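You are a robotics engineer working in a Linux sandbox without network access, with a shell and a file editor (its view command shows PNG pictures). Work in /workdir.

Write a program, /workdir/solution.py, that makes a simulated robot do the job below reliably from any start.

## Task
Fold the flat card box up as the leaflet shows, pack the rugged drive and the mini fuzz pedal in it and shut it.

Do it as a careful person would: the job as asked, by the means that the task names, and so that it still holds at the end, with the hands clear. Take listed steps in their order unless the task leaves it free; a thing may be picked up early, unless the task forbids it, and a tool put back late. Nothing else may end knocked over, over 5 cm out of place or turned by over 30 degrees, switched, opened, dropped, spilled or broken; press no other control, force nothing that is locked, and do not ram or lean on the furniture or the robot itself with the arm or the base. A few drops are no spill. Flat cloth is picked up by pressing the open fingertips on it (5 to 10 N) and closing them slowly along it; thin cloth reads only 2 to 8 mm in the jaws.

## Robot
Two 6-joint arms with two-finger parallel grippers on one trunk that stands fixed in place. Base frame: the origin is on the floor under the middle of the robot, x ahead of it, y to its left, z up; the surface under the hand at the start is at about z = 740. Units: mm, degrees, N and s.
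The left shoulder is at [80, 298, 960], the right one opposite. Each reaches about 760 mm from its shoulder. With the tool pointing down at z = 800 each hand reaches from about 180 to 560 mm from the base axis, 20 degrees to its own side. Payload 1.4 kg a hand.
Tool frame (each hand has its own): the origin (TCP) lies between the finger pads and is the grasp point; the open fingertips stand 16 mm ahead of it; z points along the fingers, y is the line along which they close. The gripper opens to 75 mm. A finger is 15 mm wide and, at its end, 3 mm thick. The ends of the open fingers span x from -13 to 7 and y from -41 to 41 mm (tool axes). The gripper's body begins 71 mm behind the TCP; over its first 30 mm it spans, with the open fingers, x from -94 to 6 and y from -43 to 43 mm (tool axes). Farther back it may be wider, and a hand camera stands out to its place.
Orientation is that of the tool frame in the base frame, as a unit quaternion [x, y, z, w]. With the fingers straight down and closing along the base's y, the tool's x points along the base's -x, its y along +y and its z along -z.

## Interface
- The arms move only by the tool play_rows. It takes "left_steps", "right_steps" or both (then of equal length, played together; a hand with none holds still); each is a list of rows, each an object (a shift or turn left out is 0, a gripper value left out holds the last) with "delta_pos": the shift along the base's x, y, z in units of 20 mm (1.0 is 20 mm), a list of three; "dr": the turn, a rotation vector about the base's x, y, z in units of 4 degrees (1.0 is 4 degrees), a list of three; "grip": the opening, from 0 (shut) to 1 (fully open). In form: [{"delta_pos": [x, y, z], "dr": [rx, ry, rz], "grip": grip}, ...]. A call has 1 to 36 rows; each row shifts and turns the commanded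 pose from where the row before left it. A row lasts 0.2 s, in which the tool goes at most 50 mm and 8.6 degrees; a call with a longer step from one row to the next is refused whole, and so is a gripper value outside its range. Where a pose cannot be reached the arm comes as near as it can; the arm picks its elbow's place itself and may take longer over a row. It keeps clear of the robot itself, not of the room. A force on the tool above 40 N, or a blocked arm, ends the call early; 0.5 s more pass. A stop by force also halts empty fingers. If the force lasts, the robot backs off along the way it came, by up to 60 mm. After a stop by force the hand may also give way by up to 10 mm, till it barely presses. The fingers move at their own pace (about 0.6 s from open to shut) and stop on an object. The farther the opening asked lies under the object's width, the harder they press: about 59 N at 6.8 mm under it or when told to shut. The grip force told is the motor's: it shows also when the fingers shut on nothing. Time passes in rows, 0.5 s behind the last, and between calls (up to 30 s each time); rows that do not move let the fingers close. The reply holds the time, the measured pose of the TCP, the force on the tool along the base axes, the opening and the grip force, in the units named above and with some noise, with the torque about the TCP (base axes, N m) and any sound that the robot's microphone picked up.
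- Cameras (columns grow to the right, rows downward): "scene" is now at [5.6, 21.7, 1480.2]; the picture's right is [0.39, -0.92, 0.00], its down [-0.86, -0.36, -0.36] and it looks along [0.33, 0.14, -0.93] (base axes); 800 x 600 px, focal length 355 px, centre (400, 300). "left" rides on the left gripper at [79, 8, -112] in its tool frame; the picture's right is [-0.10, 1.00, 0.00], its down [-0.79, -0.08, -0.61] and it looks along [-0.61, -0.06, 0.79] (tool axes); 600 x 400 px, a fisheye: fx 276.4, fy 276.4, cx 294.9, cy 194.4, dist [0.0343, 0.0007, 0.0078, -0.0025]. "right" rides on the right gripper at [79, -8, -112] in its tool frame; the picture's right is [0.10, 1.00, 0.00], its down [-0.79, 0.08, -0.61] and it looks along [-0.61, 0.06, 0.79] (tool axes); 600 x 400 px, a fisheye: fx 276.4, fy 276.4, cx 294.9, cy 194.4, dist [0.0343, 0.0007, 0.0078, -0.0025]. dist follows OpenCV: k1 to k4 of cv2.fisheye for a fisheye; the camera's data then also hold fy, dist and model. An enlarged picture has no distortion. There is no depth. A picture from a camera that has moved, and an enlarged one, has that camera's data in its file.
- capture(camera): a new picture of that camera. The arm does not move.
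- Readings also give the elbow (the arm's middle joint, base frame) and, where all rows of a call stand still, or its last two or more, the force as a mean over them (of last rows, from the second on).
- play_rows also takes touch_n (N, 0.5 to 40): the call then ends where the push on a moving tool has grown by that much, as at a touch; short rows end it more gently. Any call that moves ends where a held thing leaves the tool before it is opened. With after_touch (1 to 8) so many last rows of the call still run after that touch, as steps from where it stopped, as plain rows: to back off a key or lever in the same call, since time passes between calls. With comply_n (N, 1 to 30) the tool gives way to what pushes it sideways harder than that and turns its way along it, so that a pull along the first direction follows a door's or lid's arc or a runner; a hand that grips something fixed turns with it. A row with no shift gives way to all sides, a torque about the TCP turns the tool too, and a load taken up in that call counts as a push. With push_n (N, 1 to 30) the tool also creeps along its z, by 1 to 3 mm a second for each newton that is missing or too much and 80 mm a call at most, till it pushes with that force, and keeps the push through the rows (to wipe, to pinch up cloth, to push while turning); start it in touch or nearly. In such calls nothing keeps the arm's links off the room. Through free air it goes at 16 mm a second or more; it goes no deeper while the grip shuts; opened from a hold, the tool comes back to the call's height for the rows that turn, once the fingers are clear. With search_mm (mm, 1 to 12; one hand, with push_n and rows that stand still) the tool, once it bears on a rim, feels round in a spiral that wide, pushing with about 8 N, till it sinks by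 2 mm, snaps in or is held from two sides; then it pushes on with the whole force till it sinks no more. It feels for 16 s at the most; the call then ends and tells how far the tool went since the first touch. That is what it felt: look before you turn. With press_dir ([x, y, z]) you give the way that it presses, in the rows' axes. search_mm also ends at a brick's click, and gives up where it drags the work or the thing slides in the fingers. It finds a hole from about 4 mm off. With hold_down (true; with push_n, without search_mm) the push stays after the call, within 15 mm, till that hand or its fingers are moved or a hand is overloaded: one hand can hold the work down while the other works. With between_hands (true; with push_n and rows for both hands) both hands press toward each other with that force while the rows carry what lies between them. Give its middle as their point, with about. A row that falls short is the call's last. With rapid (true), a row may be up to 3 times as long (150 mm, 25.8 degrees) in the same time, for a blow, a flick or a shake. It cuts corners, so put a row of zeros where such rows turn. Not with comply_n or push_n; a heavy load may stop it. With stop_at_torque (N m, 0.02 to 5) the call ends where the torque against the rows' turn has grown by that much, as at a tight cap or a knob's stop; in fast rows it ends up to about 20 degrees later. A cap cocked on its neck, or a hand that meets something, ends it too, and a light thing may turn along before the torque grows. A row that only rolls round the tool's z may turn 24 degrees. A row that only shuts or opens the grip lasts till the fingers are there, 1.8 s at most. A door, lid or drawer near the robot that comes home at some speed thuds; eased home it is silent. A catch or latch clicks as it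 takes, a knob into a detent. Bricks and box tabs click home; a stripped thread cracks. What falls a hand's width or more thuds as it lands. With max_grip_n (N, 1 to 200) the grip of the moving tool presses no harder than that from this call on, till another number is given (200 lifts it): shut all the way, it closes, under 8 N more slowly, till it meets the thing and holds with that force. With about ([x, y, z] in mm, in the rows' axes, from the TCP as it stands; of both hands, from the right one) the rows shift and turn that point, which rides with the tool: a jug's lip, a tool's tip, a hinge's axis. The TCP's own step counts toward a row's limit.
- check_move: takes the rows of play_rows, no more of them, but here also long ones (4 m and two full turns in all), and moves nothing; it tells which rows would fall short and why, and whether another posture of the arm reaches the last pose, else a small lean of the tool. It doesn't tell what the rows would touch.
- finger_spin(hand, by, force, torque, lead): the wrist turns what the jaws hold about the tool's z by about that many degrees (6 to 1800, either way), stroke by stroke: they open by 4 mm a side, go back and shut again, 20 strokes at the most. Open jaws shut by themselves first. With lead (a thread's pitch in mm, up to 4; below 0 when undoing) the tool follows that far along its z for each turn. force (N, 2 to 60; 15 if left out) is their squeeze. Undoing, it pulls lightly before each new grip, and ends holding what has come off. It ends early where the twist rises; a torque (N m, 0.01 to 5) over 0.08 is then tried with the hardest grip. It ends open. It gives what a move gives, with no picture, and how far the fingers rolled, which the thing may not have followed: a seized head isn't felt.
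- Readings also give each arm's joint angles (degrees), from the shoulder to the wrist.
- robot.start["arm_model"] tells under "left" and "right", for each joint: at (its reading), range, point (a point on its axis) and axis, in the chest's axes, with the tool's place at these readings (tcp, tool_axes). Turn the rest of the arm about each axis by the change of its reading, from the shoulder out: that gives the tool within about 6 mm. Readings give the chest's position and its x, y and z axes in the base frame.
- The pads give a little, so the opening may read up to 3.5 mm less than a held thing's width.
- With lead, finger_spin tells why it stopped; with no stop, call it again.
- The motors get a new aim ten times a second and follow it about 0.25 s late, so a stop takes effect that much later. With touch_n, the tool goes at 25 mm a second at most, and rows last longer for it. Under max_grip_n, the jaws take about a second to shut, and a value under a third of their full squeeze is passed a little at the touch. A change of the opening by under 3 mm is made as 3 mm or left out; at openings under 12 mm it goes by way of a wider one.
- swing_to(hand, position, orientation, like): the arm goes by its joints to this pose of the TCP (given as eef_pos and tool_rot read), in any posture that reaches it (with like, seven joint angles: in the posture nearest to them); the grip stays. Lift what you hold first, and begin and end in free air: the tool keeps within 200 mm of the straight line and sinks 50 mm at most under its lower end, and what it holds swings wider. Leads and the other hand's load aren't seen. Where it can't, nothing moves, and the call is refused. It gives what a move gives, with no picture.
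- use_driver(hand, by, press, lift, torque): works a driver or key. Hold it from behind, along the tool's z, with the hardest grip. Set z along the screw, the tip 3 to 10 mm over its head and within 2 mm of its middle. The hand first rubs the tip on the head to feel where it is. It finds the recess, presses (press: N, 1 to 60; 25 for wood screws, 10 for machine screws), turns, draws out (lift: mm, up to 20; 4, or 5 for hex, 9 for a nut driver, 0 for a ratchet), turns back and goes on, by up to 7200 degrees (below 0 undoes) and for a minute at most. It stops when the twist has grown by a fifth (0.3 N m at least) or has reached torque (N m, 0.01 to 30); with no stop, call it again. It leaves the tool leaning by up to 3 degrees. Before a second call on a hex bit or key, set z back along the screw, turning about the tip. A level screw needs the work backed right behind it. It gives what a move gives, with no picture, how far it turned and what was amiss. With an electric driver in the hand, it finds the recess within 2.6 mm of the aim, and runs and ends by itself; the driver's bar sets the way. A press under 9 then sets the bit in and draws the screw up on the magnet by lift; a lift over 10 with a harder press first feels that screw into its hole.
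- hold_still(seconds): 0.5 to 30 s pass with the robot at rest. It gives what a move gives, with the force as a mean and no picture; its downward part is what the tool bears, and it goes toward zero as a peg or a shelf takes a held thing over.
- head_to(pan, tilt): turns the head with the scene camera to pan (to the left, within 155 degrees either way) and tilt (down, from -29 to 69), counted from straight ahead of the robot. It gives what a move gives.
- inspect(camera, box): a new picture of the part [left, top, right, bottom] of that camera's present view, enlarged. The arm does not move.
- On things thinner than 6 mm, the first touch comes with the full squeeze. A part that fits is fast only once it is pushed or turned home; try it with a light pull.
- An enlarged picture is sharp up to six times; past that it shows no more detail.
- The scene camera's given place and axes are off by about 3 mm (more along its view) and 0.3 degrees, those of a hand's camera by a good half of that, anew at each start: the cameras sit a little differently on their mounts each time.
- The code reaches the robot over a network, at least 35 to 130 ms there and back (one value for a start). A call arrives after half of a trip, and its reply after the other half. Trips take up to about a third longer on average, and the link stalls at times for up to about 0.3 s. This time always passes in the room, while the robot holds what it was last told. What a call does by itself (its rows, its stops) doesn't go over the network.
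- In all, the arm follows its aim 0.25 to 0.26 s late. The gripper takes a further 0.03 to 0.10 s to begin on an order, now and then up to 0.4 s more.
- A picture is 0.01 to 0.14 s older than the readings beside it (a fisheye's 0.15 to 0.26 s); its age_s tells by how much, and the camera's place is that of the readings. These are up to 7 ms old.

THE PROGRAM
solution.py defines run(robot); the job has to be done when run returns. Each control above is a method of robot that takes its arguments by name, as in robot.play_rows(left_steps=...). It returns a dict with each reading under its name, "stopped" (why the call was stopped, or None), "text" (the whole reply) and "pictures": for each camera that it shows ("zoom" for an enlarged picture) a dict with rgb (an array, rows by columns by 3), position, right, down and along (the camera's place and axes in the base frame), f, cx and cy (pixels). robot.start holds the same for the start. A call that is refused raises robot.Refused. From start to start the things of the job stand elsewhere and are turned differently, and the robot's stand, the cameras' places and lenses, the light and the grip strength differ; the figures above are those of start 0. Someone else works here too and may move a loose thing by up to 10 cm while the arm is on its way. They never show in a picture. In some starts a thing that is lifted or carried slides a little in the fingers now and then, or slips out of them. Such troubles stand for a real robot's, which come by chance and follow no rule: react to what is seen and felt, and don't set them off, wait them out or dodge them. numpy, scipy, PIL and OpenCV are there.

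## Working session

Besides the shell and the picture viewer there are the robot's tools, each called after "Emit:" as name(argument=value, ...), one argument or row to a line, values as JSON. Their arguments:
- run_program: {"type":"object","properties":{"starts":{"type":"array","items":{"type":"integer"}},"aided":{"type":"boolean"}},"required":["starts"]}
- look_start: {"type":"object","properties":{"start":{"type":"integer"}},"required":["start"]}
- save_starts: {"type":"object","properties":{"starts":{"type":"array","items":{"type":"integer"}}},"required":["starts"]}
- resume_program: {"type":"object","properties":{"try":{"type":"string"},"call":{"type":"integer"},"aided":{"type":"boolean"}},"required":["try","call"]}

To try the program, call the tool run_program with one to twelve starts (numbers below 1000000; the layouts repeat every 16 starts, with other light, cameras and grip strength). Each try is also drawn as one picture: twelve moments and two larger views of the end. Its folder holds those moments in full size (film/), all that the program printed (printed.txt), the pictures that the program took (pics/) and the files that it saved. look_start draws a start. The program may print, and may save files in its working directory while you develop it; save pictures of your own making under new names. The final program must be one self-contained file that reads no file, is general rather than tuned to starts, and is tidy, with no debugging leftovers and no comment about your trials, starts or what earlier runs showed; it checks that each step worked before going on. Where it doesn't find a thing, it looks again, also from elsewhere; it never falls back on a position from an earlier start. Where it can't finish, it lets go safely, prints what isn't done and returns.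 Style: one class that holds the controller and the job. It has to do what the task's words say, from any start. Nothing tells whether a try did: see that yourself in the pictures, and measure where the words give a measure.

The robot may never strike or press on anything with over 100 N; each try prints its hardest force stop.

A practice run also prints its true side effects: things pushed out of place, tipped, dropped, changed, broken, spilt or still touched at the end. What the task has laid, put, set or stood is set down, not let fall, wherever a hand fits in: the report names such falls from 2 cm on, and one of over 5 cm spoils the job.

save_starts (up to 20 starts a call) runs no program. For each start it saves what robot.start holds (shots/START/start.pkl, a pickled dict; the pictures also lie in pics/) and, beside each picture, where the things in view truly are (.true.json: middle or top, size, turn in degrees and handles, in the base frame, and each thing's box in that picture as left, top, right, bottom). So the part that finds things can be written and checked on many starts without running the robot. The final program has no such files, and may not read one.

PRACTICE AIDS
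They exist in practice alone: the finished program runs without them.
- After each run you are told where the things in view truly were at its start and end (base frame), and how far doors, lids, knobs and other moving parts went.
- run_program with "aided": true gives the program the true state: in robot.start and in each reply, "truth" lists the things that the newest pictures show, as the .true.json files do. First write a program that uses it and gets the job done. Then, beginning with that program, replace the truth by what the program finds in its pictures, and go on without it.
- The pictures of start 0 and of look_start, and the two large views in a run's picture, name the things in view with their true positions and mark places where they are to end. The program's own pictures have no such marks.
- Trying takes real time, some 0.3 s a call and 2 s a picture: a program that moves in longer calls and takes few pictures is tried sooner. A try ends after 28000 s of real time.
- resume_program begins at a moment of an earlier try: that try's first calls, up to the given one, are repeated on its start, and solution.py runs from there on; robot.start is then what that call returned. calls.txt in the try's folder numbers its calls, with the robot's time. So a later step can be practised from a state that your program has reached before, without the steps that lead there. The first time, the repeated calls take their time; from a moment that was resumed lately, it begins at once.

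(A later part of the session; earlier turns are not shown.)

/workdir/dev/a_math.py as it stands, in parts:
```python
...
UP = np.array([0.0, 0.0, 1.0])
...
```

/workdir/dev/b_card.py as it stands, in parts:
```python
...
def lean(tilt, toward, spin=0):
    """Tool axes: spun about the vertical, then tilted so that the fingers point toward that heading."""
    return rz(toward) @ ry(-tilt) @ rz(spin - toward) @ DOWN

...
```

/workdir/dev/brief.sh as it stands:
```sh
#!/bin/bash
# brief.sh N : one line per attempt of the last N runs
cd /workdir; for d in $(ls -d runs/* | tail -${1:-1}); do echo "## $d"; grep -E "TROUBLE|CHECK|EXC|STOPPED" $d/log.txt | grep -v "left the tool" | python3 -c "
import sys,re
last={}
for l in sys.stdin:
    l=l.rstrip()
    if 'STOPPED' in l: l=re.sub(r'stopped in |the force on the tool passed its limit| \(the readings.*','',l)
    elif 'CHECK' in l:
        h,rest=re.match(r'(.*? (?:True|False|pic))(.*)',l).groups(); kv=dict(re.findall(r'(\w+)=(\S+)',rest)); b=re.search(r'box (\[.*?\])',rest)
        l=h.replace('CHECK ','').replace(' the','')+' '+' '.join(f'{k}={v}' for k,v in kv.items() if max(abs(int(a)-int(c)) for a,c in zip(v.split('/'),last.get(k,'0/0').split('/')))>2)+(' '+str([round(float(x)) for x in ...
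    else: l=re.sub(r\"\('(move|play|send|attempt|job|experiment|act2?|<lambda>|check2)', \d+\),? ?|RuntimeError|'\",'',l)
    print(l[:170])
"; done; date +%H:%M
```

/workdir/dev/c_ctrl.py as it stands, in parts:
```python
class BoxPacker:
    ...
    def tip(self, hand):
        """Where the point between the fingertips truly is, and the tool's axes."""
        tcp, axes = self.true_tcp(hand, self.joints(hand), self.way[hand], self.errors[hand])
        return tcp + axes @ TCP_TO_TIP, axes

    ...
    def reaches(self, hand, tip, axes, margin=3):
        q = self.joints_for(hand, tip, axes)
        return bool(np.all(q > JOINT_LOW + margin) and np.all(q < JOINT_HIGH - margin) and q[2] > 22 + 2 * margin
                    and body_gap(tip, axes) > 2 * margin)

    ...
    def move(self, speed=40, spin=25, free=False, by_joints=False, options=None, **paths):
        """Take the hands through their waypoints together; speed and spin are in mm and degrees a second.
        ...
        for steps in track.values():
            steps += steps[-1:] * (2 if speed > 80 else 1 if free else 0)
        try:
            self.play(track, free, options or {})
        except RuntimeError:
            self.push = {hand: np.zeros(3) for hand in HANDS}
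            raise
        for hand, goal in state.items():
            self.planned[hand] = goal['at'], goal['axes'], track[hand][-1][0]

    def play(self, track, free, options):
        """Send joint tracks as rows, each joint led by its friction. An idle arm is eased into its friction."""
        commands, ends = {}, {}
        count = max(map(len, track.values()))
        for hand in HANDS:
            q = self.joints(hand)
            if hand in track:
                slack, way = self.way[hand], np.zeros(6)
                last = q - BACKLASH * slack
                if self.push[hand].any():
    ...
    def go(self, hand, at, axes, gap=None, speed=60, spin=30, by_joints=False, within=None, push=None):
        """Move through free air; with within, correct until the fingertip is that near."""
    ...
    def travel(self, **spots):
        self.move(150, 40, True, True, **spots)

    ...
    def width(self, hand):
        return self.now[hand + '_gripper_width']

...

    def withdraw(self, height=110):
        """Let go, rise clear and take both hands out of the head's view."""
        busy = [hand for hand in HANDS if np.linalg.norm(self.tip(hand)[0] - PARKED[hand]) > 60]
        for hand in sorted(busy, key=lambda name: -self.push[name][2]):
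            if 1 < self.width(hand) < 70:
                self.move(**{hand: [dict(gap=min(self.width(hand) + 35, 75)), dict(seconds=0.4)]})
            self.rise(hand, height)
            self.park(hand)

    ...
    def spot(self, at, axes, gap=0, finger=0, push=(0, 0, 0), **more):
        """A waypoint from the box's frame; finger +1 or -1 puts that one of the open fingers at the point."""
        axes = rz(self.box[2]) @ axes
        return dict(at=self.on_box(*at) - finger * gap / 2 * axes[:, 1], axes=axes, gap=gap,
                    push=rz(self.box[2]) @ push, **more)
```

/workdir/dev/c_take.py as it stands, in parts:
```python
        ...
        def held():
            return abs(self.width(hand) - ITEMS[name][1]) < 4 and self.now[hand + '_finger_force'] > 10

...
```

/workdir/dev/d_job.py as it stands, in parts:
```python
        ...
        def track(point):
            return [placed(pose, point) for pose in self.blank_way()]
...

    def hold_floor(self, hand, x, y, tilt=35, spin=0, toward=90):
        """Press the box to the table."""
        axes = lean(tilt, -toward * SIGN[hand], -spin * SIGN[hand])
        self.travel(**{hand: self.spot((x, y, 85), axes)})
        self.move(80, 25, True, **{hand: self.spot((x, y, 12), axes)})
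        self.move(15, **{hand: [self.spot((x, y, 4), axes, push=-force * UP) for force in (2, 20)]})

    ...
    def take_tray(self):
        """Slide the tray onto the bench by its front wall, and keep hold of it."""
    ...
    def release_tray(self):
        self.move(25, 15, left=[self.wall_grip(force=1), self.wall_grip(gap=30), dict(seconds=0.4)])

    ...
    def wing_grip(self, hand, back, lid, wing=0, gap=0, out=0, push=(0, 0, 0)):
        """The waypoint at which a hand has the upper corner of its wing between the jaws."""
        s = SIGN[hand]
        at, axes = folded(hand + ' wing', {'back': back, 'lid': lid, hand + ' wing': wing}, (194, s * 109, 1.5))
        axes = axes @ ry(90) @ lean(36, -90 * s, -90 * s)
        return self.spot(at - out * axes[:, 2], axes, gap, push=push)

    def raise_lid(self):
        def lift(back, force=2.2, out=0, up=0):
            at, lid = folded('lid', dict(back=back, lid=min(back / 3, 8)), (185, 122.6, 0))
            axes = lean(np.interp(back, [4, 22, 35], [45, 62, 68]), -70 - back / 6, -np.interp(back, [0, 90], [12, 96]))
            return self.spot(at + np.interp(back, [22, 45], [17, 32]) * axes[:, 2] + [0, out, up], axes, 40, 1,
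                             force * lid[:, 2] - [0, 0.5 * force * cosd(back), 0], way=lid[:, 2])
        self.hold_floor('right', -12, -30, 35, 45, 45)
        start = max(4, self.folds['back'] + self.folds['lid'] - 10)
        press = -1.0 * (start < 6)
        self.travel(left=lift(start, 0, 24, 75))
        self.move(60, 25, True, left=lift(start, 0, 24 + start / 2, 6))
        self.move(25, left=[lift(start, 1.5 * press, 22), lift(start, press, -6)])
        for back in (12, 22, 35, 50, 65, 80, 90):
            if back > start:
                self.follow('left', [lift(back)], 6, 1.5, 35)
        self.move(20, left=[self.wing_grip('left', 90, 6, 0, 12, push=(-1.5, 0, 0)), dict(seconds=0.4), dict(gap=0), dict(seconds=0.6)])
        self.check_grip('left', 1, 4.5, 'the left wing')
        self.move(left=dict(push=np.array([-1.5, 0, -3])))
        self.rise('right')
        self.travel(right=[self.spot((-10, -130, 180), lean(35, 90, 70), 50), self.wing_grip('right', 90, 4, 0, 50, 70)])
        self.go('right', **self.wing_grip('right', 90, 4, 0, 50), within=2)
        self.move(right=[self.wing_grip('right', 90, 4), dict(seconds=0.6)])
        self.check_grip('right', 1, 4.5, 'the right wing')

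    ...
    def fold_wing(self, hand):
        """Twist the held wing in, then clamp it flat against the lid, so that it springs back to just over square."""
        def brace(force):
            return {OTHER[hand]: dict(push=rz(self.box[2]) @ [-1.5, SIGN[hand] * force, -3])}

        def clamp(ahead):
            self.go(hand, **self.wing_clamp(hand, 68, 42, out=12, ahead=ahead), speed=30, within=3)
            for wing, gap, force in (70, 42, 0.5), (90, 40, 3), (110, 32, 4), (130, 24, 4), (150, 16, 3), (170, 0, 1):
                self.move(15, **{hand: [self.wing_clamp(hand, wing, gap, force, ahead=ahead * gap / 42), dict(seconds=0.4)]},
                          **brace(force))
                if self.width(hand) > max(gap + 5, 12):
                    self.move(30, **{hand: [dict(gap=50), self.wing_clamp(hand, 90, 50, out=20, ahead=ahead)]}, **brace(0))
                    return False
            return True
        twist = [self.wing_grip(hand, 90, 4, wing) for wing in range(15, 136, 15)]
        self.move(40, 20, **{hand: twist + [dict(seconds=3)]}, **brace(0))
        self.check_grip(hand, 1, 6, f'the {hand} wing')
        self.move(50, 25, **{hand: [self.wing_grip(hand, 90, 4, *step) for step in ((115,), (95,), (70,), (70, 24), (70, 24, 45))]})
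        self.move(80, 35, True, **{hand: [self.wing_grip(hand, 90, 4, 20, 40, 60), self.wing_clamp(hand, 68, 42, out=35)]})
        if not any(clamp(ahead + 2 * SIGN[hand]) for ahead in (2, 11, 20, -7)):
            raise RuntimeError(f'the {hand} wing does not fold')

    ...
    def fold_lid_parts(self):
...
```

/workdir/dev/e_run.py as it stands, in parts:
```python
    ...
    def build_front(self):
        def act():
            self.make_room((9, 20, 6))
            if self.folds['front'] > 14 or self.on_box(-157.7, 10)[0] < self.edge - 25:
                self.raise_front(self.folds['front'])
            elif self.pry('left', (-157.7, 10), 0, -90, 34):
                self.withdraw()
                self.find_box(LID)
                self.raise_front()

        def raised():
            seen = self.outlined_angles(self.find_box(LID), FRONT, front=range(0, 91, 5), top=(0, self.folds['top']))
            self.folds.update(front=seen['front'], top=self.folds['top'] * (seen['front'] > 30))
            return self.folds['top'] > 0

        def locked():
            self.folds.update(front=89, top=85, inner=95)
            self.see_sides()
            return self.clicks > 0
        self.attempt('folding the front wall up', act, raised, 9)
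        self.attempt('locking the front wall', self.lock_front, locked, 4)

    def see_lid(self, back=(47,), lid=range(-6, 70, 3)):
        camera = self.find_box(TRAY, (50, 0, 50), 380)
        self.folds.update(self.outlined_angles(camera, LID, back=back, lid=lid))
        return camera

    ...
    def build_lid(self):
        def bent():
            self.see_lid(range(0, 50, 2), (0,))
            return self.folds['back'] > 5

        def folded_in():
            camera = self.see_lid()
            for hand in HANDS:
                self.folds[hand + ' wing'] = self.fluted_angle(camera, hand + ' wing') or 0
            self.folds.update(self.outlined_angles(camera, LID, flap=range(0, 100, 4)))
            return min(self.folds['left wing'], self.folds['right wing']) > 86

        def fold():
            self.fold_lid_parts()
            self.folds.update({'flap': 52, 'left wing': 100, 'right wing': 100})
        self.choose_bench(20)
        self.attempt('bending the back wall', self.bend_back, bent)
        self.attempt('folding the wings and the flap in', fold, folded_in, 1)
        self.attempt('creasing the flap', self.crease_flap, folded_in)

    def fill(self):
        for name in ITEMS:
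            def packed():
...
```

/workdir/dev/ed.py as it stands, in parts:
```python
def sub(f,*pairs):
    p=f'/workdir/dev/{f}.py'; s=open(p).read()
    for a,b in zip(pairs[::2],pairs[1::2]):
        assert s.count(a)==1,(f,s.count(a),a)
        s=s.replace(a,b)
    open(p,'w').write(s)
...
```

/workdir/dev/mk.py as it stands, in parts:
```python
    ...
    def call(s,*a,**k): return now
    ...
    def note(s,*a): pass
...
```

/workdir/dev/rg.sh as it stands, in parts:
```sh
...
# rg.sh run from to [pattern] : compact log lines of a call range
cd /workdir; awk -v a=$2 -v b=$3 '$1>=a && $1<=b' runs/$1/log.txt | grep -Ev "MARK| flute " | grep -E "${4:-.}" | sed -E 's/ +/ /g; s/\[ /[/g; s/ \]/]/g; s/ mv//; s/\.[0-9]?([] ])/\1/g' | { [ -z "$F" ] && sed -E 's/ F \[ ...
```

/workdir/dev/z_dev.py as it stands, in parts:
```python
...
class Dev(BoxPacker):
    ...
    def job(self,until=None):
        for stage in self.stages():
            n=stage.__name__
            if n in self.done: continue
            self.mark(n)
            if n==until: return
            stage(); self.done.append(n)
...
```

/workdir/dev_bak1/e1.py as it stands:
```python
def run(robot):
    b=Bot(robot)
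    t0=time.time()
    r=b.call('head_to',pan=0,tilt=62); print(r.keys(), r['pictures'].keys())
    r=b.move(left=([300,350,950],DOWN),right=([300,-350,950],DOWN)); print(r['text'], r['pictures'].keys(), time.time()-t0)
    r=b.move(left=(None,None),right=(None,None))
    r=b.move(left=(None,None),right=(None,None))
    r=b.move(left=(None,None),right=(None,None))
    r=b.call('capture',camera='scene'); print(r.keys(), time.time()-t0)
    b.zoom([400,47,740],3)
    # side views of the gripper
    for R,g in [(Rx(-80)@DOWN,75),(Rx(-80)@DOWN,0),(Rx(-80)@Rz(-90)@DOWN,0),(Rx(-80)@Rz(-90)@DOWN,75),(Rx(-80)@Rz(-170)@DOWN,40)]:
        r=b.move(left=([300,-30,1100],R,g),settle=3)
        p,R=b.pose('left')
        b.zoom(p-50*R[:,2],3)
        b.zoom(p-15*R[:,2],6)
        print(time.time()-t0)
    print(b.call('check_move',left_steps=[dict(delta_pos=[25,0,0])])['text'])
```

```bash
cd /workdir && for r in 112_start4 112_start5 112_start1; do echo $r; grep -E "lock_front|CHECK (locking|folding the front)|click|SNAP trouble" runs/$r/log.txt | sed -E 's/ +/ /g; s/\[ /[/g; s/ \]/]/g; s/ mv lock_front l//; s/\.[0-9]?([] ])/\1/g; s/ F \[[^]]*\]//' | cut -c1-150; done
```

```text
112_start4
389 CHECK folding the front wall up True ls=73/88 rs=-0/81 lf=94/82 rf=0/80 lb=95/96 rb=0/98 F=58/60 T=62/56 box [402 74 -2] err [0 0 0] t0
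394 [-97 50 66] err [-0 0 -2] w 0.0
395 [-82 52 58] err [3 2 -0] w 29.8
396 [-78 52 46] err [2 2 -0] w 53.8
397 [-53 51 46] err [5 1 1] w 37.7
398 [-49 51 45] err [4 1 4] w 37.4
399 [-50 52 44] err [0 2 11] w 37.4
400 [-52 52 42] err [-0 2 16] w 37.3
400 TROUBLE [('lock_front', 1225)] RuntimeError('the inner wall slipped from under the finger')
401 SNAP trouble F=92 I=12 lb=95 lf=121 ls=85 rb=97 rf=122 rs=85 T=74 box=[402, 74, 741],-3,t0
408 CHECK locking the front wall False ls=87/87 rs=85/87 lf=94/0 rf=122/0 lb=95/96 rb=97/95 F=61/89 T=62/85 I=2/95 box [402 74 -2] err [0 1 0] t0
413 [-97 50 68] err [-0 0 -0] w 0.0
414 [-82 51 59] err [3 1 0] w 29.5
415 [-78 52 46] err [2 2 -0] w 53.5
416 [-53 52 45] err [5 2 0] w 37.1
417 [-50 52 37] err [2 2 -3] w 37.0
418 [-50 53 28] err [1 3 -4] w 37.0
419 [-52 55 16] err [0 5 -9] w 37.1
420 [-54 55 12] err [-0 5 -7] w 30.4
421 [-56 54 12] err [1 4 -4] w 24.1
422 [-60 54 12] err [2 4 -1] w 18.8
423 [-64 54 12] err [-3 4 -0] w 8.6
424 [-63 54 11] err [-1 4 -2] w 10.6
425 TEXT ['heard: click, click']
425 [-65 54 11] err [-5 4 -2] w 14.2
426 [-64 54 10] err [-0 4 -3] w 8.5
427 [-64 54 10] err w 39.5
434 CHECK locking the front wall True ls=91/91 rs=85/90 lf=90/0 rf=122/0 lb=95/96 rb=97/97 F=90/89 T=78/85 I=101/95 box [402 73 -2] err [0 0 0] t0
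112_start5
388 CHECK folding the front wall up True ls=86/84 rs=-0/86 lf=84/84 rf=85/85 lb=93/94 rb=0/93 F=52/50 T=50/56 box [391 99 -0] err [2 -2 0] t0
393 [-98 50 70] err [-1 0 1] w 0.0
394 [-85 51 59] err [0 1 0] w 29.6
395 [-80 51 48] err [0 1 1] w 53.8
396 [-55 50 46] err [3 0 1] w 37.4
397 [-48 50 41] err [5 0 0] w 37.6
398 [-49 51 30] err [2 1 -3] w 37.6
399 [-48 53 20] err [3 3 -5] w 37.8
400 [-51 53 16] err [3 3 -4] w 31.4
401 [-54 53 14] err [3 3 -1] w 25.1
402 [-56 52 14] err [5 2 0] w 20.7
403 [-56 52 14] err [4 2 1] w 19.2
404 [-56 53 13] err [5 3 -0] w 21.1
405 [-57 52 12] err [2 2 -1] w 25.1
406 [-58 52 12] err [0 2 -1] w 27.2
407 [-61 52 13] err [1 2 -0] w 8.4
408 [-56 50 14] err w 40.5
415 CHECK locking the front wall False ls=87/87 rs=-0/87 lf=85/0 rf=85/0 lb=93/93 rb=0/94 F=53/89 T=55/85 I=63/95 box [391 100 -0] err [2 -1 0] t0
420 [-98 51 67] err [-1 1 -1] w 0.0
421 [-82 50 60] err [3 0 1] w 30.0
422 [-82 55 45] err [-1 5 -2] w 54.0
423 [-62 54 41] err [-3 4 -3] w 37.4
424 [-54 53 35] err [-1 3 -5] w 37.2
425 [-52 55 26] err [-1 5 -6] w 37.2
426 [-57 56 14] err [-5 6 -11] w 37.4
427 [-61 56 10] err [-7 6 -10] w 31.9
428 [-59 56 9] err [-1 6 -7] w 25.3
429 [-59 56 8] err [2 6 -5] w 17.7
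430 [-62 55 7] err [-1 5 -4] w 8.6
431 [-63 56 7] err [-1 6 -6] w 10.1
432 [-64 56 7] err [-3 6 -6] w 14.2
433 TEXT ['heard: click, click']
433 [-65 56 7] err [-6 6 -6] w 17.3
434 [-60 56 7] err [2 6 -6] w 8.6
435 [-59 54 11] err w 39.5
442 CHECK locking the front wall True ls=89/88 rs=-0/89 lf=90/0 rf=90/0 lb=93/94 rb=0/96 F=90/89 T=76/85 I=103/95 box [392 100 -1] err [2 -2 -0] t0
112_start1
370 CHECK folding the front wall up True ls=86/86 rs=0/86 lf=84/82 rf=0/84 lb=93/93 rb=0/96 F=49/60 T=49/56 I=31/0 box [402 69 4] err [-1 -0 0] t0
375 [-98 50 68] err [-1 0 -0] w 0.0
376 [-82 52 59] err [2 2 -0] w 29.7
377 [-79 54 46] err [1 4 -1] w 54.3
378 [-56 53 44] err [1 3 -1] w 37.8
379 [-50 53 37] err [3 3 -3] w 37.6
380 [-49 57 25] err [2 7 -7] w 37.6
381 [-55 59 15] err [-2 9 -10] w 37.8
382 [-55 59 10] err [-0 9 -9] w 32.1
383 [-54 58 10] err [3 8 -6] w 26.2
384 [-58 58 9] err [3 8 -3] w 18.0
385 [-61 58 9] err [-0 8 -3] w 8.6
386 [-61 58 9] err [0 8 -4] w 9.9
387 TEXT ['heard: click, click']
387 [-63 58 9] err [-2 8 -5] w 13.6
388 [-62 58 8] err [1 8 -5] w 8.6
389 [-62 56 10] err w 39.6
396 CHECK locking the front wall True ls=88/88 rs=0/88 lf=90/0 lb=93/94 rb=0/96 F=90/89 T=75/85 I=103/95 box [404 69 4] err [-0 -1 0] t0
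```

```bash
cd /workdir && cat dev/ed.py && cat dev/mk.py && cat dev/bad.sh && python3 - <<'E'
exec(open('dev/ed.py').read())
sub('c_ctrl', """            self.planned[hand] = goal['at'], goal['axes'], track[hand][-1][0]
""", """            self.planned[hand] = goal['at'], goal['axes'], track[hand][-1][0]
            if len({gap for _, gap, _ in track[hand][-3:]}) == 1:
                self.await_fingers(hand)

    def await_fingers(self, hand):
        \"\"\"Wait while the fingers are neither at their opening nor pressing on anything.\"\"\"
        for _ in range(4):
            if abs(self.width(hand) - self.opening[hand]) > 4 and self.now[hand + '_finger_force'] < 1:
                self.note('AWAIT', hand, self.width(hand), self.opening[hand])
                self.call('hold_still', seconds=0.5)
""", """                self.move(**{hand: [dict(gap=min(self.width(hand) + 35, 75)), dict(seconds=0.4)]})
""", """                self.let_go(hand)
""", """    def withdraw(self""", """    def let_go(self, hand):
        \"\"\"Open the jaws, and draw them off a panel that they held.\"\"\"
        at, axes = self.tip(hand)
        path = [dict(gap=min(self.width(hand) + 35, 75)), dict(seconds=0.4)]
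        if self.width(hand) < 12 and self.reaches(hand, at - 45 * axes[:, 2], axes, 0):
            path.append(dict(at=at - 45 * axes[:, 2], push=0 * UP))
        self.move(**{hand: path})

    def withdraw(self""")
sub('d_job', "def hold_floor(self, hand, x, y, tilt=35, spin=0, toward=90):", "def hold_floor(self, hand, x, y, tilt=35, spin=0, toward=90, press=20):",
 "for force in (2, 20)]", "for force in (2, press)]")
s=open('dev/d_job.py').read()
s=s.replace("""        self.hold_floor('right', -12, -30, 35, 45, 45)
        self.release_wing""","""        self.hold_floor('right', -12, -30, 35, 45, 45, 12)
        self.release_wing""")
open('dev/d_job.py','w').write(s)
E
```

```text
def sub(f,*pairs):
    p=f'/workdir/dev/{f}.py'; s=open(p).read()
    for a,b in zip(pairs[::2],pairs[1::2]):
        assert s.count(a)==1,(f,s.count(a),a)
        s=s.replace(a,b)
    open(p,'w').write(s)
def method(f,name,new):
    import re
    p=f'/workdir/dev/{f}.py'; s=open(p).read()
    a=s.index(f'    def {name}(self'); m=re.search(r'\n    (def |# ----)',s[a+5:]); b=a+5+m.start()+1 if m else len(s)
    open(p,'w').write(s[:a]+(new.strip('\n')+'\n'+('\n' if m else '') if new else '')+s[b:])
# mk.py experiment.py [run mark] : builds solution.py; prints the call number to resume from
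import sys,pickle,base64,glob,zlib
src=''.join(open(f).read() for f in sorted(glob.glob('/workdir/dev/[a-z]_*.py')))
st=''
if len(sys.argv)>2:
    n,s=pickle.load(open(glob.glob(f'/workdir/runs/{sys.argv[2]}*')[0]+'/states.pkl','rb'))[sys.argv[3]]; st=base64.b64encode(zlib.compress(s)).decode(); print('resume call',n)
open('/workdir/solution.py','w').write(src+f'\nSTATE={st!r}\nVERBOSE=True\n'+open(sys.argv[1]).read())
# offline dry run: perfect tracking, no pictures
import os,numpy as np
if not os.environ.get('NODRY'):
  os.chdir('/tmp'); G={}; exec(compile(open('/workdir/solution.py').read(),'sol','exec'),G); H=G['HANDS']
  now={h+k:v for h in H for k,v in (('_eef_pos',[300,G['SIGN'][h]*300,1000]),('_tool_rot',[0,1,0,0]),('_gripper_width',2.2),('_finger_force',0),('_ft_force',[0,0,0]),('_wrist_torque',[0,0,0]))}; now.update(t=0,stopped=None,text='')
  class R: start=now
  class Dry(G['Dev']):
    def joints(s,h): return s.planned[h][2] if h in s.planned else np.array([0,10,80,85,90,0.])
    def call(s,*a,**k): return now
    def look(s,*a,**k): pass
    cheat=snap=anchor=sight_item=see_lid=see_sides=find_box=find_item=check_grip=job=look
    def mark(s,n): s.last=n
    def note(s,*a): pass
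    def tell(s,*a): return ''
    def play(s,track,*a):
        import traceback; fr=[f for f in traceback.extract_stack() if f.filename=='sol' and f.name not in('move','travel','follow','go')][-1]; w=(fr.name,fr.lineno)
        c=s.clear(track)
        if (c[0][0]<8 or c[1][0]<-5) and (w,0) not in said: said.add((w,0)); print('DRY clear',c,w)
        for h in track:
            s.push[h],s.opening[h]=track[h][-1][2],track[h][-1][1]
            for q,g,_ in track[h]:
                t,A=s.true_tcp(h,q,0,s.errors[h]); t=t+A@G['TCP_TO_TIP']
                if 'SWEEP' in G: G['SWEEP'].append((fr.name,h,t,A,g))
                if not s.reaches(h,t,A,2) and (w,1) not in said: said.add((w,1)); print('DRY reach',h,w,q.round(),t.round())
        return now
  said=set(); G['VERBOSE']=False
  try: G['experiment'](Dry(R))
  except Exception as e:
    import traceback; print('DRY EXC',[(f.name,f.lineno) for f in traceback.extract_tb(e.__traceback__)][1:],repr(e))
#!/bin/bash
# only troubles, failed checks and the last line of the last N runs
cd /workdir; dev/brief.sh ${1:-1} | grep -E "##|False|TROUBLE|EXC|STOPPED|shutting|^[0-9]+:[0-9]+$" | cut -c1-${W:-150}
```

```bash
cd /workdir && cat dev/a_math.py dev/b_card.py
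```

```text
import re
from itertools import product

import cv2
import numpy as np
from scipy.ndimage import gaussian_filter1d, map_coordinates
from scipy.optimize import least_squares
from scipy.spatial.transform import Rotation

TABLE = 740.0
CARD = 3.0
HANDS = ('left', 'right')
SIGN = {'left': 1, 'right': -1}
OTHER = {'left': 'right', 'right': 'left'}
UP = np.array([0.0, 0.0, 1.0])
DOWN = np.diag([-1.0, 1.0, -1.0])
MIRROR = np.diag([1.0, -1.0, 1.0])
PARKED = {hand: np.array([250.0, s * 380, 960]) for hand, s in SIGN.items()}

# The grid on which pictures are laid out as a map of the table.
CELL = 3.0
MAP = np.stack(np.meshgrid(np.arange(90, 850, CELL), np.arange(-480, 560, CELL), TABLE, indexing='ij'), -1)[:, :, 0]

# The arm: six joints in degrees, the right arm being the mirror image of the left one.
JOINT_LOW = np.array([-148.0, -88, 19, -88, 2, -118])
JOINT_HIGH = np.array([173.0, 118, 175, 88, 178, 118])
STIFFNESS = np.array([80.0, 80, 80, 10, 10, 10])
BACKLASH = np.array([0.18, 0.07, 0.0, 0.14, 0.15, 0.14])
WRIST_TO_TCP = np.array([44.0, 0.0, 166.3])
TCP_TO_TIP = np.array([-3.0, 0.0, 16.0])
FLEX = np.array([0.3, 0.3, 0.15])
HAND_HULL = np.array([[89, 0, -145, 29], [-55, 0, -205, 48], [0, 50, -97, 18], [0, -50, -97, 18], [-82, 0, -105, 45],
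                      [4, 0, 0, 23], [-3, 0, -56, 34], [0, 35, -99, 18],
                      [4, 0, 0, 23], [-3, 0, -56, 34], [0, -35, -99, 18]])
BODY_CORNER = np.array([146.0, 859.0])


def turn(vector):
    """Rotation matrix of a rotation vector in degrees."""
    return cv2.Rodrigues(np.radians(np.asarray(vector, float)))[0]


def turn_of(matrix):
    return Rotation.from_matrix(matrix).as_rotvec(degrees=True)


def rx(angle):
    return turn([angle, 0, 0])


def ry(angle):
    return turn([0, angle, 0])


def rz(angle):
    return turn([0, 0, angle])


def cosd(angle):
    return np.cos(np.radians(angle))


def sind(angle):
    return np.sin(np.radians(angle))


def atand(y, x):
    return np.degrees(np.arctan2(y, x))


def wrap(angle, period=360):
    return (angle + period / 2) % period - period / 2


def links(hand, q):
    """Shoulder, elbow, the two wrist points and the TCP, and the tool's axes."""
    axes = rz(-q[0])
    points = [np.array([60.0, 300.0, 960.0]) + axes @ [20, 0, 0]]
    for angle, link in ((q[1], [0, 0, 264]), (q[2] - 90, [245, 0, 60]), (q[3] - 90, [0, 0, -74])):
        axes = axes @ ry(angle)
        points.append(points[-1] + axes @ link)
    axes = axes @ rx(q[4] - 90) @ rz(q[5]) @ DOWN
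    points = np.array(points + [points[-1] + axes @ WRIST_TO_TCP])
    if hand == 'right':
        return points @ MIRROR, MIRROR @ axes @ MIRROR
    return points, axes


def forward(hand, q):
    points, axes = links(hand, q)
    return points[-1], axes


def inverse(hand, tcp, axes):
    """Joint angles for a TCP pose; NaN where the arm is too short."""
    if hand == 'right':
        tcp, axes = MIRROR @ tcp, MIRROR @ axes @ MIRROR
    wrist = tcp - axes @ WRIST_TO_TCP - [60, 300, 960]
    swing = -atand(wrist[1], wrist[0])
    m = rz(swing) @ axes @ DOWN
    pitch, roll, spin = atand(m[0, 2], m[2, 2]), atand(-m[1, 2], np.hypot(m[1, 0], m[1, 1])), atand(m[1, 0], m[1, 1])
    x, _, z = rz(swing) @ wrist - [20, 0, 0] + ry(pitch) @ [0, 0, 74]
    reach, upper, fore = np.hypot(x, z), 264.0, np.hypot(245, 60)
    if not 30 < reach < upper + fore:
        return np.full(6, np.nan)
    lift = atand(x, z) - np.degrees(np.arccos((upper**2 + reach**2 - fore**2) / (2 * upper * reach)))
    bend = 180 + atand(60, 245) - np.degrees(np.arccos((upper**2 + fore**2 - reach**2) / (2 * upper * fore)))
    return np.array([swing, lift, bend, pitch - lift - bend + 180, roll + 90, spin])


def jacobian(hand, q):
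    """Millimetres of the fingertip for each degree of a joint."""
    def tip(angles):
        tcp, axes = forward(hand, angles)
        return tcp + axes @ TCP_TO_TIP
    here = tip(q)
    return np.array([(tip(q + step) - here) / 0.01 for step in 0.01 * np.eye(6)]).T


def friction(q):
    """Degrees by which the joints trail their commands; the shoulder's grows with the weight that it bears."""
    points, axes = links('left', np.r_[0, q[1:]])
    x = points[:, 0] - points[0, 0]
    load = 9.81e-3 * (1.47 * x[1] / 2 + 0.98 * (x[1] + x[2]) / 2 + 0.87 * x[3] + 0.7 * (x[3] + 75 * axes[0, 2]))
    return np.array([0.41, 0.5 + 0.125 * abs(load), 1.1, 1.3, 1.0, 0.85])


def body_gap(tip, axes, gap=0):
    """Distance between a hand and the robot's trunk."""
    hull = tip + HAND_HULL[:, :3] @ axes.T + np.outer([0] * 5 + [1] * 3 + [-1] * 3, gap / 2 * axes[:, 1])
    return (np.linalg.norm(np.maximum(hull[:, ::2] - BODY_CORNER, 0), axis=1) - HAND_HULL[:, 3]).min()


def project(camera, points):
    """Pixel indices of points in the base frame."""
    x, y, z = np.moveaxis((np.asarray(points, float) - camera['position']) @ camera['axes'], -1, 0)
    if camera.get('model') == 'fisheye':
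        radius = np.hypot(x, y) + 1e-9
        angle = np.minimum(np.arctan2(radius, z), 1.6)
        scale = angle * np.polyval(np.r_[camera['dist'][::-1], 1], angle**2) / radius
    else:
        scale = 1 / np.maximum(z, 1.0)
    return np.stack([camera['cx'] - 0.5 + camera['f'] * x * scale,
                     camera['cy'] - 0.5 + camera.get('fy', camera['f']) * y * scale], -1)


def sample(image, pixels, outside=0.0):
    return map_coordinates(image, [pixels[..., 1], pixels[..., 0]], order=1, cval=outside)

def on_map(points):
    """Where points of the base frame lie in a map of the table, as column and row."""
    return (np.asarray(points)[..., 1::-1] - MAP[0, 0, 1::-1]) / CELL


def covered(polygons, margin=0):
    """The map of what lies within margin mm of these convex polygons."""
    mask = np.ones(MAP.shape[:2], np.uint8)
    for corners in polygons:
        cv2.fillConvexPoly(mask, cv2.convexHull(np.int32(np.rint(on_map(corners)))), 0)
    return distances(mask) <= margin


def distances(free):
    return CELL * cv2.distanceTransform(np.uint8(free), cv2.DIST_L2, 5)



# The blank, in the box's frame: x from the floor's middle toward the lid, y to the left, z up.
def both_sides(half):
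    return half + [(x, -y) for x, y in half[::-1]]


def blank_panels():
    """name: (parent, point on the crease, axis of the crease, outline)."""
    panels = {
        'floor': (None, None, None, both_sides([(66.6, 91.4), (-66.6, 91.4)])),
        'front': ('floor', (-66.6, 0), (0, 1), both_sides([(-66.6, 93.4), (-110.5, 93.4)])),
        'top': ('front', (-109.8, 0), (0, 1), both_sides([(-110.5, 89.5), (-116.4, 89.5)])),
        'inner': ('top', (-116.4, 0), (0, 1), both_sides([(-116.4, 89.3), (-157.7, 86.4)])),
        'back': ('floor', (66.6, 0), (0, -1), both_sides([(110.5, 92), (66.6, 92)])),
        'lid': ('back', (109.6, 0), (0, -1), both_sides([(233.6, 88), (110.5, 88)])),
        'flap': ('lid', (232.6, 0), (0, -1), both_sides([(268.6, 72), (233.6, 83)])),
    }
    for hand, s in SIGN.items():
        def own(outline):
            return [(x, s * y) for x, y in outline[::s]]
        panels[hand + ' tab'] = ('inner', (-157.7, 0), (0, 1), own(
            [(-157.7, 68), (-160.7, 66), (-160.7, 35), (-157.7, 33)]))
        panels[hand + ' side'] = ('floor', (0, s * 91.4), (s, 0), own(
            [(64, 91.4), (64, 135), (-64, 135), (-64, 91.4)]))
        panels[hand + ' front ear'] = (hand + ' side', (-63.1, 0), (0, 1), own(
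            [(-64, 95), (-64, 133.4), (-99.5, 133.4), (-119.3, 123), (-119.3, 95)]))
        panels[hand + ' back ear'] = (hand + ' side', (63.1, 0), (0, -1), own(
            [(115, 95), (115, 123), (94.5, 133.4), (64, 133.4), (64, 95)]))
        panels[hand + ' wing'] = ('lid', (0, s * 87.1), (s, 0), own(
            [(227.5, 87.1), (214, 122.6), (156, 122.6), (145, 118), (134, 112), (124.5, 104), (118.5, 95),
             (116.5, 87.1)]))
    return panels


PANELS = blank_panels()
LID = ('back', 'lid', 'flap', 'left wing', 'right wing')
FRONT = ('front', 'top', 'inner', 'left tab', 'right tab')
TRAY = ('floor', 'front', 'left side', 'right side')
FLUTE = 7.66
ITEMS = {'drive': (95, 53, 17), 'pedal': (92, 40, 20)}


def folded(name, folds, points=(0, 0, 0)):
    """Where points of a panel, given as on the flat blank, lie with these fold angles; and the panel's axes."""
    points, axes = np.asarray(points, float), np.eye(3)
    while name != 'floor':
        parent, crease, axis, _ = PANELS[name]
        swing, pivot = turn(folds.get(name, 0) * np.array([*axis, 0])), np.array([*crease, CARD / 2])
        points, axes, name = (points - pivot) @ swing.T + pivot, swing @ axes, parent
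    return points, axes


def prism(outline, *heights):
    return np.array([(x, y, z) for x, y in outline for z in heights], float)


def box_solids(folds):
    return {name: folded(name, folds, prism(panel[3], 0, CARD))[0] for name, panel in PANELS.items()}


def item_solids(name):
    length, width, height = ITEMS[name]
    return {name: prism(both_sides([(length / 2, width / 2), (-length / 2, width / 2)]), 2, height)}


def placed(pose, points):
    """From the frame of a thing at pose (x, y, heading) on the table into the base frame."""
    return np.asarray(points) @ rz(pose[2]).T + [pose[0], pose[1], TABLE]


def unplaced(pose, points):
    return (np.asarray(points) - [pose[0], pose[1], TABLE]) @ rz(pose[2])


def cast(points, eye):
    """Where the lines of sight through these points meet the plane z = 0."""
    return eye[:2] + (points[..., :2] - eye[:2]) * eye[2] / (eye[2] - points[..., 2:])


def outward(steps):
    return steps[:, ::-1] * [1, -1] / (np.linalg.norm(steps, axis=1)[:, None] + 1e-9)


def silhouette(solids, names, eye):
    """Points where the named convex solids stand against open table, and the outline's direction at each."""
    rims = {name: corners[cv2.convexHull(np.float32(cast(corners, eye)), returnPoints=False)[:, 0]]
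            for name, corners in solids.items()}
    points, ways = [], []
    for name in names:
        for a, b in zip(rims[name], np.roll(rims[name], -1, 0)):
            length = np.linalg.norm(b - a)
            for run in np.arange(2.5, length - 2, 4):
                ways.append((b - a) / length)
                points.append(a + run * ways[-1])
    points, ways = np.array(points), np.array(ways)
    flat = cast(points, eye)
    beside = flat + np.array([1, 4, 7])[:, None, None] * outward(cast(points + ways, eye) - flat)
    clear = np.ones(len(points), bool)
    for rim in rims.values():
        rim = cast(rim, eye)
        normals = outward(np.roll(rim, -1, 0) - rim)
        clear &= (beside @ normals.T > (rim * normals).sum(1)).any(2).all(0)
    return points[clear], ways[clear]


def finger_reach(axes, way, depth):
    """How far the shut fingers stand out from their tip along a direction, within depth of the tip."""
    return max((axes @ [x, y, -up]) @ way for up in (0, depth)
               for x in (6.2 + 0.07 * up, -6.2 - 0.7 * up) for y in (3 + 0.3 * up, -3 - 0.3 * up))


def lean(tilt, toward, spin=0):
    """Tool axes: spun about the vertical, then tilted so that the fingers point toward that heading."""
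    return rz(toward) @ ry(-tilt) @ rz(spin - toward) @ DOWN

BENCH = np.array([398.0, 72, 0])
OVER_THINGS = 100
ELBOW_ROOM = prism(both_sides([(125, 150), (45, 195), (0, 195), (-45, 195), (-125, 150)]), 0)
# Postures from which a hand sights the blank: place over the bench, then tilt, roll and spin of the tool.
VIEWS = ((0, 70, 130, 20, 0, 0), (20, 70, 80, 25, -25, 80), (40, 20, 70, 40, 0, 0), (0, 0, 80, 30, 15, -80),
         (-20, 90, 60, 10, -20, 30), (40, 60, 70, 20, 20, -30), (-50, 40, 70, 10, -15, -40), (60, 60, 70, 30, 10, 60))
```

```bash
cd /workdir && python3 - <<'E'
exec(open('dev/ed.py').read())
sub('d_job', """        self.travel(right=[self.spot((-10, -130, 180), lean(35, 90, 70), 50), self.wing_grip('right', 90, 4, 0, 50, 70)])
        self.go('right', **self.wing_grip('right', 90, 4, 0, 50), within=2)
        self.move(right=[self.wing_grip('right', 90, 4), dict(seconds=0.6)])
""", """        angles = 90, 4, self.folds['right wing']
        self.travel(right=[self.spot((-10, -130, 180), lean(35, 90, 70), 50), self.wing_grip('right', *angles, 50, 70)])
        self.go('right', **self.wing_grip('right', *angles, 50), within=2)
        self.move(right=[self.wing_grip('right', *angles), dict(seconds=0.6)])
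""", "for wing in range(15, 136, 15)]", "for wing in np.linspace(self.folds[hand + ' wing'], 135, 10)[1:]]")
sub('e_run', """        def fold():
            self.fold_lid_parts()
""", """        def fold():
            if self.folds['left wing'] > 25:
                raise RuntimeError('the left wing is too bent to lift the lid by')
            if np.any(abs(self.box - self.bench) > (12, 15, 5)):
                self.take_tray()
                self.release_tray()
                self.withdraw()
            bent()
            self.fold_lid_parts()
""", "fold, folded_in, 1)", "fold, folded_in)", "self.see_lid(range(0, 50, 2), (0,))", "self.see_lid(range(0, 60, 2), (0,))",
"self.lock_front, locked, 4)", "self.lock_front, locked, 6)")
E
cat dev/e1.py dev/e3.py; grep MARK runs/112_start0/log.txt | tail -4
cat > dev/e4.py <<'E'
def experiment(d):
    grip=d.check_grip; n=[0]
    def bad(hand,a,b,what):
        if what=='the right wing':
            n[0]+=1
            if n[0] in (1,3): raise RuntimeError('forced')
        grip(hand,a,b,what)
    d.check_grip=bad
    d.job()
E
python3 dev/mk.py dev/e4.py 112_start0 build_lid
```

```text
def experiment(d):
    d.job()
W=((60,0,60),420)
WATCH=dict(raise_lid=W,fold_wing=W,release_wing=W,fold_flap=W,both=W,park=W)
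TRIES=1
def experiment(d):
    d.build_lid()
440 === MARK build_lid t 768.4
440 === MARK a14 t 768.4
453 === MARK a15 t 798.8
485 === MARK end t 855.3
resume call 440
```

Emit:
resume_program(
  try="112_start0",
  call=440,
  aided=true,
)

```text
start 0: the program crashed; ended at 769 s after 0 calls; force stops 1, the hardest at 40 N; side effects: none; picture: runs/113_start0/film.png
truly, at the start (base frame, mm): flat card box middle [375.0, 165.0, 741.0], turned -29.0 degrees; rugged drive middle [485.0, -73.0, 749.0], turned -58.0 degrees; flat card box inside top [376.0, 167.0, 743.0], turned -29.0 degrees; mini fuzz pedal middle [333.0, -60.0, 756.0], turned -179.0 degrees; cleaner bottle cap middle [241.0, -320.0, 748.0], turned 90.0 degrees; caddy middle [364.0, -500.0, 766.0], turned -90.0 degrees; flat card box left back ear middle [318.0, 296.0, 741.0], turned to 0.0 degrees (shut 90.0, open 0.0); flat card box left side middle [276.0, 220.0, 741.0], turned to 0.0 degrees (shut 90.0, open 0.0); flat card box back wall middle [417.0, 243.0, 741.0], turned to -0.0 degrees (shut 90.0, open 0.0); flat card box left lid wing middle [368.0, 367.0, 741.0], turned to 0.0 degrees (shut 90.0, open 0.0); duster middle [386.0, -244.0, 756.0], its own corners [[372.0, -128.0, 742.0], [313.0, -217.0, 741.0], [302.0, -337.0, 741.0], [454.0, -250.0, 741.0]], 29% lying open; head cleaner bottle middle [495.0, -335.0, 780.0], turned -90.0 degrees; flat card box lid middle [457.0, 316.0, 741.0], turned to 0.0 degrees (shut 90.0, open 0.0); flat card box left front ear middle [232.0, 140.0, 741.0], turned to -0.0 degrees (shut 90.0, open 0.0); flat card box front wall middle [333.0, 88.0, 741.0], turned to -0.0 degrees (shut 90.0, open 0.0); flat card box lid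 flap middle [495.0, 385.0, 741.0], turned to 0.0 degrees (shut 90.0, open 0.0)
truly, at the end (base frame, mm): flat card box middle [403.0, 67.0, 742.0], turned -86.0 degrees; rugged drive middle [614.0, -113.0, 749.0], turned -91.0 degrees; flat card box inside top [405.0, 67.0, 743.0], turned -86.0 degrees; mini fuzz pedal middle [279.0, 385.0, 756.0], turned -27.0 degrees; cleaner bottle cap middle [241.0, -320.0, 748.0], turned 90.0 degrees; duster middle [386.0, -244.0, 756.0], its own corners [[372.0, -128.0, 742.0], [313.0, -217.0, 741.0], [302.0, -337.0, 741.0], [454.0, -250.0, 741.0]], 29% lying open; folded teal t-shirt middle [364.0, 557.0, 771.0], turned -89.0 degrees; caddy middle [364.0, -500.0, 766.0], turned -90.0 degrees; folded teal t-shirt middle [373.0, 562.0, 750.0], turned -91.0 degrees; head cleaner bottle middle [495.0, -335.0, 780.0], turned -90.0 degrees; flat card box left side middle [397.0, 159.0, 763.0], turned to 88.5 degrees (shut 90.0, open 0.0); flat card box left front ear middle [335.0, 128.0, 764.0], turned to 89.6 degrees (shut 90.0, open 0.0); swab tube middle [500.0, -215.0, 780.0], turned -90.0 degrees; flat card box wall top middle [339.0, 63.0, 785.0], turned to 74.5 degrees (shut 90.0, open 0.0); flat card box left back ear middle [460.0, 139.0, 764.0], turned to 93.3 degrees (shut 90.0, open 0.0); flat card box front wall middle [336.0, 63.0, 763.0], turned to 89.6 degrees (shut 90.0, open 0.0)
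truly, parts that move: flat card box left back ear turns from 90 (shut) to 0 (open) degrees: 0 at the start, -35 to 162.4 on the way, 93.3 at the end; flat card box left side turns from 90 (shut) to 0 (open) degrees: 0 at the start, 0 to 148.4 on the way, 88.5 at the end; flat card box back wall turns from 90 (shut) to 0 (open) degrees: -0 at the start, -0 to 0.2 on the way, 0 at the end; flat card box left lid wing turns from 90 (shut) to 0 (open) degrees: 0 at the start, 0 to 0 on the way, 0 at the end; flat card box lid turns from 90 (shut) to 0 (open) degrees: 0 at the start, -0.2 to 0 on the way, -0 at the end; flat card box left front ear turns from 90 (shut) to 0 (open) degrees: -0 at the start, -35 to 147.6 on the way, 89.6 at the end; flat card box front wall turns from 90 (shut) to 0 (open) degrees: -0 at the start, -0.3 to 90.7 on the way, 89.6 at the end; flat card box lid flap turns from 90 (shut) to 0 (open) degrees: 0 at the start, 0 to 0 on the way, 0 at the end
EXC
Traceback (most recent call last):
  File "solution.py", line 1753, in run
    d.mark('end')
    ~~~~~~^^^^^^^
  File "solution.py", line 1685, in mark
    self.states[name]=(self.n,self.dump(True)); pickle.dump(self.states,open('states.pkl','wb')); self.note('=== MARK',name,'t',self.now['t'])
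                              ~~~~~~~~~^^^^^^
  File "solution.py", line 1683, in dump
    return pickle.dumps(d)
           ~~~~~~~~~~~~^^^
AttributeError: Can't get local object 'experiment.<locals>.bad'
```

```bash
cd /workdir && dev/brief.sh 1 | cut -c1-220; grep -c AWAIT runs/113*/log.txt;  grep AWAIT runs/113*/log.txt | head
```

```text
## runs/113_start0
440 EXC [(mark, 1685), (dump, 1683)] AttributeError("Cant get local object experiment.<locals>.bad")
12:42
0
```

```bash
cd /workdir && cat > dev/e4.py <<'E'
def experiment(d):
    grip=type(d).check_grip; n=[0]
    def bad(s,hand,a,b,what):
        if what=='the right wing':
            n[0]+=1
            if n[0] in (1,3): raise RuntimeError('forced')
        grip(s,hand,a,b,what)
    type(d).check_grip=bad
    d.job()
E
python3 dev/mk.py dev/e4.py 112_start0 build_lid
```

```text
resume call 440
```

Emit:
resume_program(
  try="112_start0",
  call=440,
  aided=true,
)

```text
start 0: the program ran to its end; ended at 1391 s after 301 calls; force stops 0; side effects: none; picture: runs/114_start0/film.png
truly, at the start (base frame, mm): flat card box middle [375.0, 165.0, 741.0], turned -29.0 degrees; rugged drive middle [485.0, -73.0, 749.0], turned -58.0 degrees; flat card box inside top [376.0, 167.0, 743.0], turned -29.0 degrees; mini fuzz pedal middle [333.0, -60.0, 756.0], turned -179.0 degrees; cleaner bottle cap middle [241.0, -320.0, 748.0], turned 90.0 degrees; caddy middle [364.0, -500.0, 766.0], turned -90.0 degrees; flat card box left back ear middle [318.0, 296.0, 741.0], turned to 0.0 degrees (shut 90.0, open 0.0); flat card box left side middle [276.0, 220.0, 741.0], turned to 0.0 degrees (shut 90.0, open 0.0); flat card box back wall middle [417.0, 243.0, 741.0], turned to -0.0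 degrees (shut 90.0, open 0.0); flat card box left lid wing middle [368.0, 367.0, 741.0], turned to 0.0 degrees (shut 90.0, open 0.0); duster middle [386.0, -244.0, 756.0], its own corners [[372.0, -128.0, 742.0], [313.0, -217.0, 741.0], [302.0, -337.0, 741.0], [454.0, -250.0, 741.0]], 29% lying open; head cleaner bottle middle [495.0, -335.0, 780.0], turned -90.0 degrees; flat card box lid middle [457.0, 316.0, 741.0], turned to 0.0 degrees (shut 90.0, open 0.0); flat card box left front ear middle [232.0, 140.0, 741.0], turned to -0.0 degrees (shut 90.0, open 0.0); flat card box front wall middle [333.0, 88.0, 741.0], turned to -0.0 degrees (shut 90.0, open 0.0); flat card box lid flap middle [495.0, 385.0, 741.0], turned to 0.0 degrees (shut 90.0, open 0.0)
truly, at the end (base frame, mm): flat card box middle [407.0, 71.0, 741.0], turned -84.0 degrees; mini fuzz pedal middle [412.0, 37.0, 759.0], turned -83.0 degrees; cleaner bottle cap middle [241.0, -320.0, 748.0], turned 90.0 degrees; duster middle [386.0, -244.0, 756.0], its own corners [[372.0, -128.0, 742.0], [313.0, -217.0, 741.0], [302.0, -337.0, 741.0], [454.0, -250.0, 741.0]], 29% lying open; folded teal t-shirt middle [364.0, 557.0, 771.0], turned -89.0 degrees; caddy middle [364.0, -500.0, 766.0], turned -90.0 degrees; folded teal t-shirt middle [373.0, 562.0, 750.0], turned -91.0 degrees; head cleaner bottle middle [495.0, -335.0, 780.0], turned -90.0 degrees; flat card box left side middle [397.0, 162.0, 763.0], turned to 89.5 degrees (shut 90.0, open 0.0); flat card box left lid wing middle [402.0, 154.0, 770.0], turned to 102.2 degrees (shut 90.0, open 0.0); swab tube middle [500.0, -215.0, 780.0], turned -90.0 degrees; flat card box wall top middle [344.0, 64.0, 785.0], turned to 88.6 degrees (shut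 90.0, open 0.0); flat card box left back ear middle [463.0, 145.0, 763.0], turned to 89.4 degrees (shut 90.0, open 0.0); flat card box lid flap middle [352.0, 65.0, 769.0], turned to 87.2 degrees (shut 90.0, open 0.0); flat card box front wall middle [340.0, 63.0, 763.0], turned to 89.3 degrees (shut 90.0, open 0.0); dust brush middle [500.0, -155.0, 776.0], turned -90.0 degrees
truly, parts that move: flat card box left back ear turns from 90 (shut) to 0 (open) degrees: 0 at the start, 0 to 93.9 on the way, 89.4 at the end; flat card box left side turns from 90 (shut) to 0 (open) degrees: 0 at the start, 0 to 89.5 on the way, 89.5 at the end; flat card box back wall turns from 90 (shut) to 0 (open) degrees: -0 at the start, -0.3 to 90.8 on the way, 87.1 at the end; flat card box left lid wing turns from 90 (shut) to 0 (open) degrees: 0 at the start, -6.2 to 172 on the way, 102.2 at the end; flat card box lid turns from 90 (shut) to 0 (open) degrees: 0 at the start, -0.2 to 92.5 on the way, 92.1 at the end; flat card box left front ear turns from 90 (shut) to 0 (open) degrees: -0 at the start, -0 to 90.3 on the way, 89.5 at the end; flat card box front wall turns from 90 (shut) to 0 (open) degrees: -0 at the start, -0 to 90.6 on the way, 89.3 at the end; flat card box lid flap turns from 90 (shut) to 0 (open) degrees: 0 at the start, -13.3 to 130.9 on the way, 87.2 at the end
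folding the wings and the flap in: forced
folding the wings and the flap in: forced
```

```bash
cd /workdir && dev/brief.sh 1 | cut -c1-220; grep -c AWAIT runs/114*/log.txt;  grep AWAIT runs/114*/log.txt | head
```

```text
## runs/114_start0
454 bending back wall True ls=88/89 rs=-0/89 lf=90/0 lb=93/94 rb=0/94 F=90/89 T=75/85 I=104/95 B=0/8 [380,76,1]
479 TROUBLE [(fold, 1608), (fold_lid_parts, 1384), (raise_lid, 1309), (bad, 1762)] (forced)
489 folding wings and flap in False rs=90/89 rb=94/94 B=91/47 fl=-1/4 [323,35,24]
523 TROUBLE [(fold, 1608), (fold_lid_parts, 1385), (fold_wing, 1373), (bad, 1762)] (forced)
531 folding wings and flap in False L=6/0 fl=-12/8 rw=135/76 [342,36,24]
604 folding wings and flap in True fl=-12/52 lw=104/104 rw=135/103 [374,68,5]
631 creasing flap True fl=-12/76 [387,73,0]
655 packing drive True B=45/47 fl=76/76 rw=104/103 [387,76,0]
692 packing pedal True  [388,76,0]
715 shutting lid False lb=88/94 T=84/85 L=0/45 [395,74,5]
741 shutting lid True rb=89/94 T=89/85 I=90/95 B=87/88 L=92/90 fl=87/86 [404,74,6]
12:57
10
477 AWAIT right 26.0 0.0
478 AWAIT right 11.0 0.0
519 AWAIT right 26.0 0.0
520 AWAIT right 10.8 0.0
561 AWAIT right 25.8 0.0
562 AWAIT right 9.9 0.0
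589 AWAIT right 36.1 0.0
590 AWAIT right 21.2 0.0
618 AWAIT right 36.1 0.0
619 AWAIT right 18.2 0.0
```

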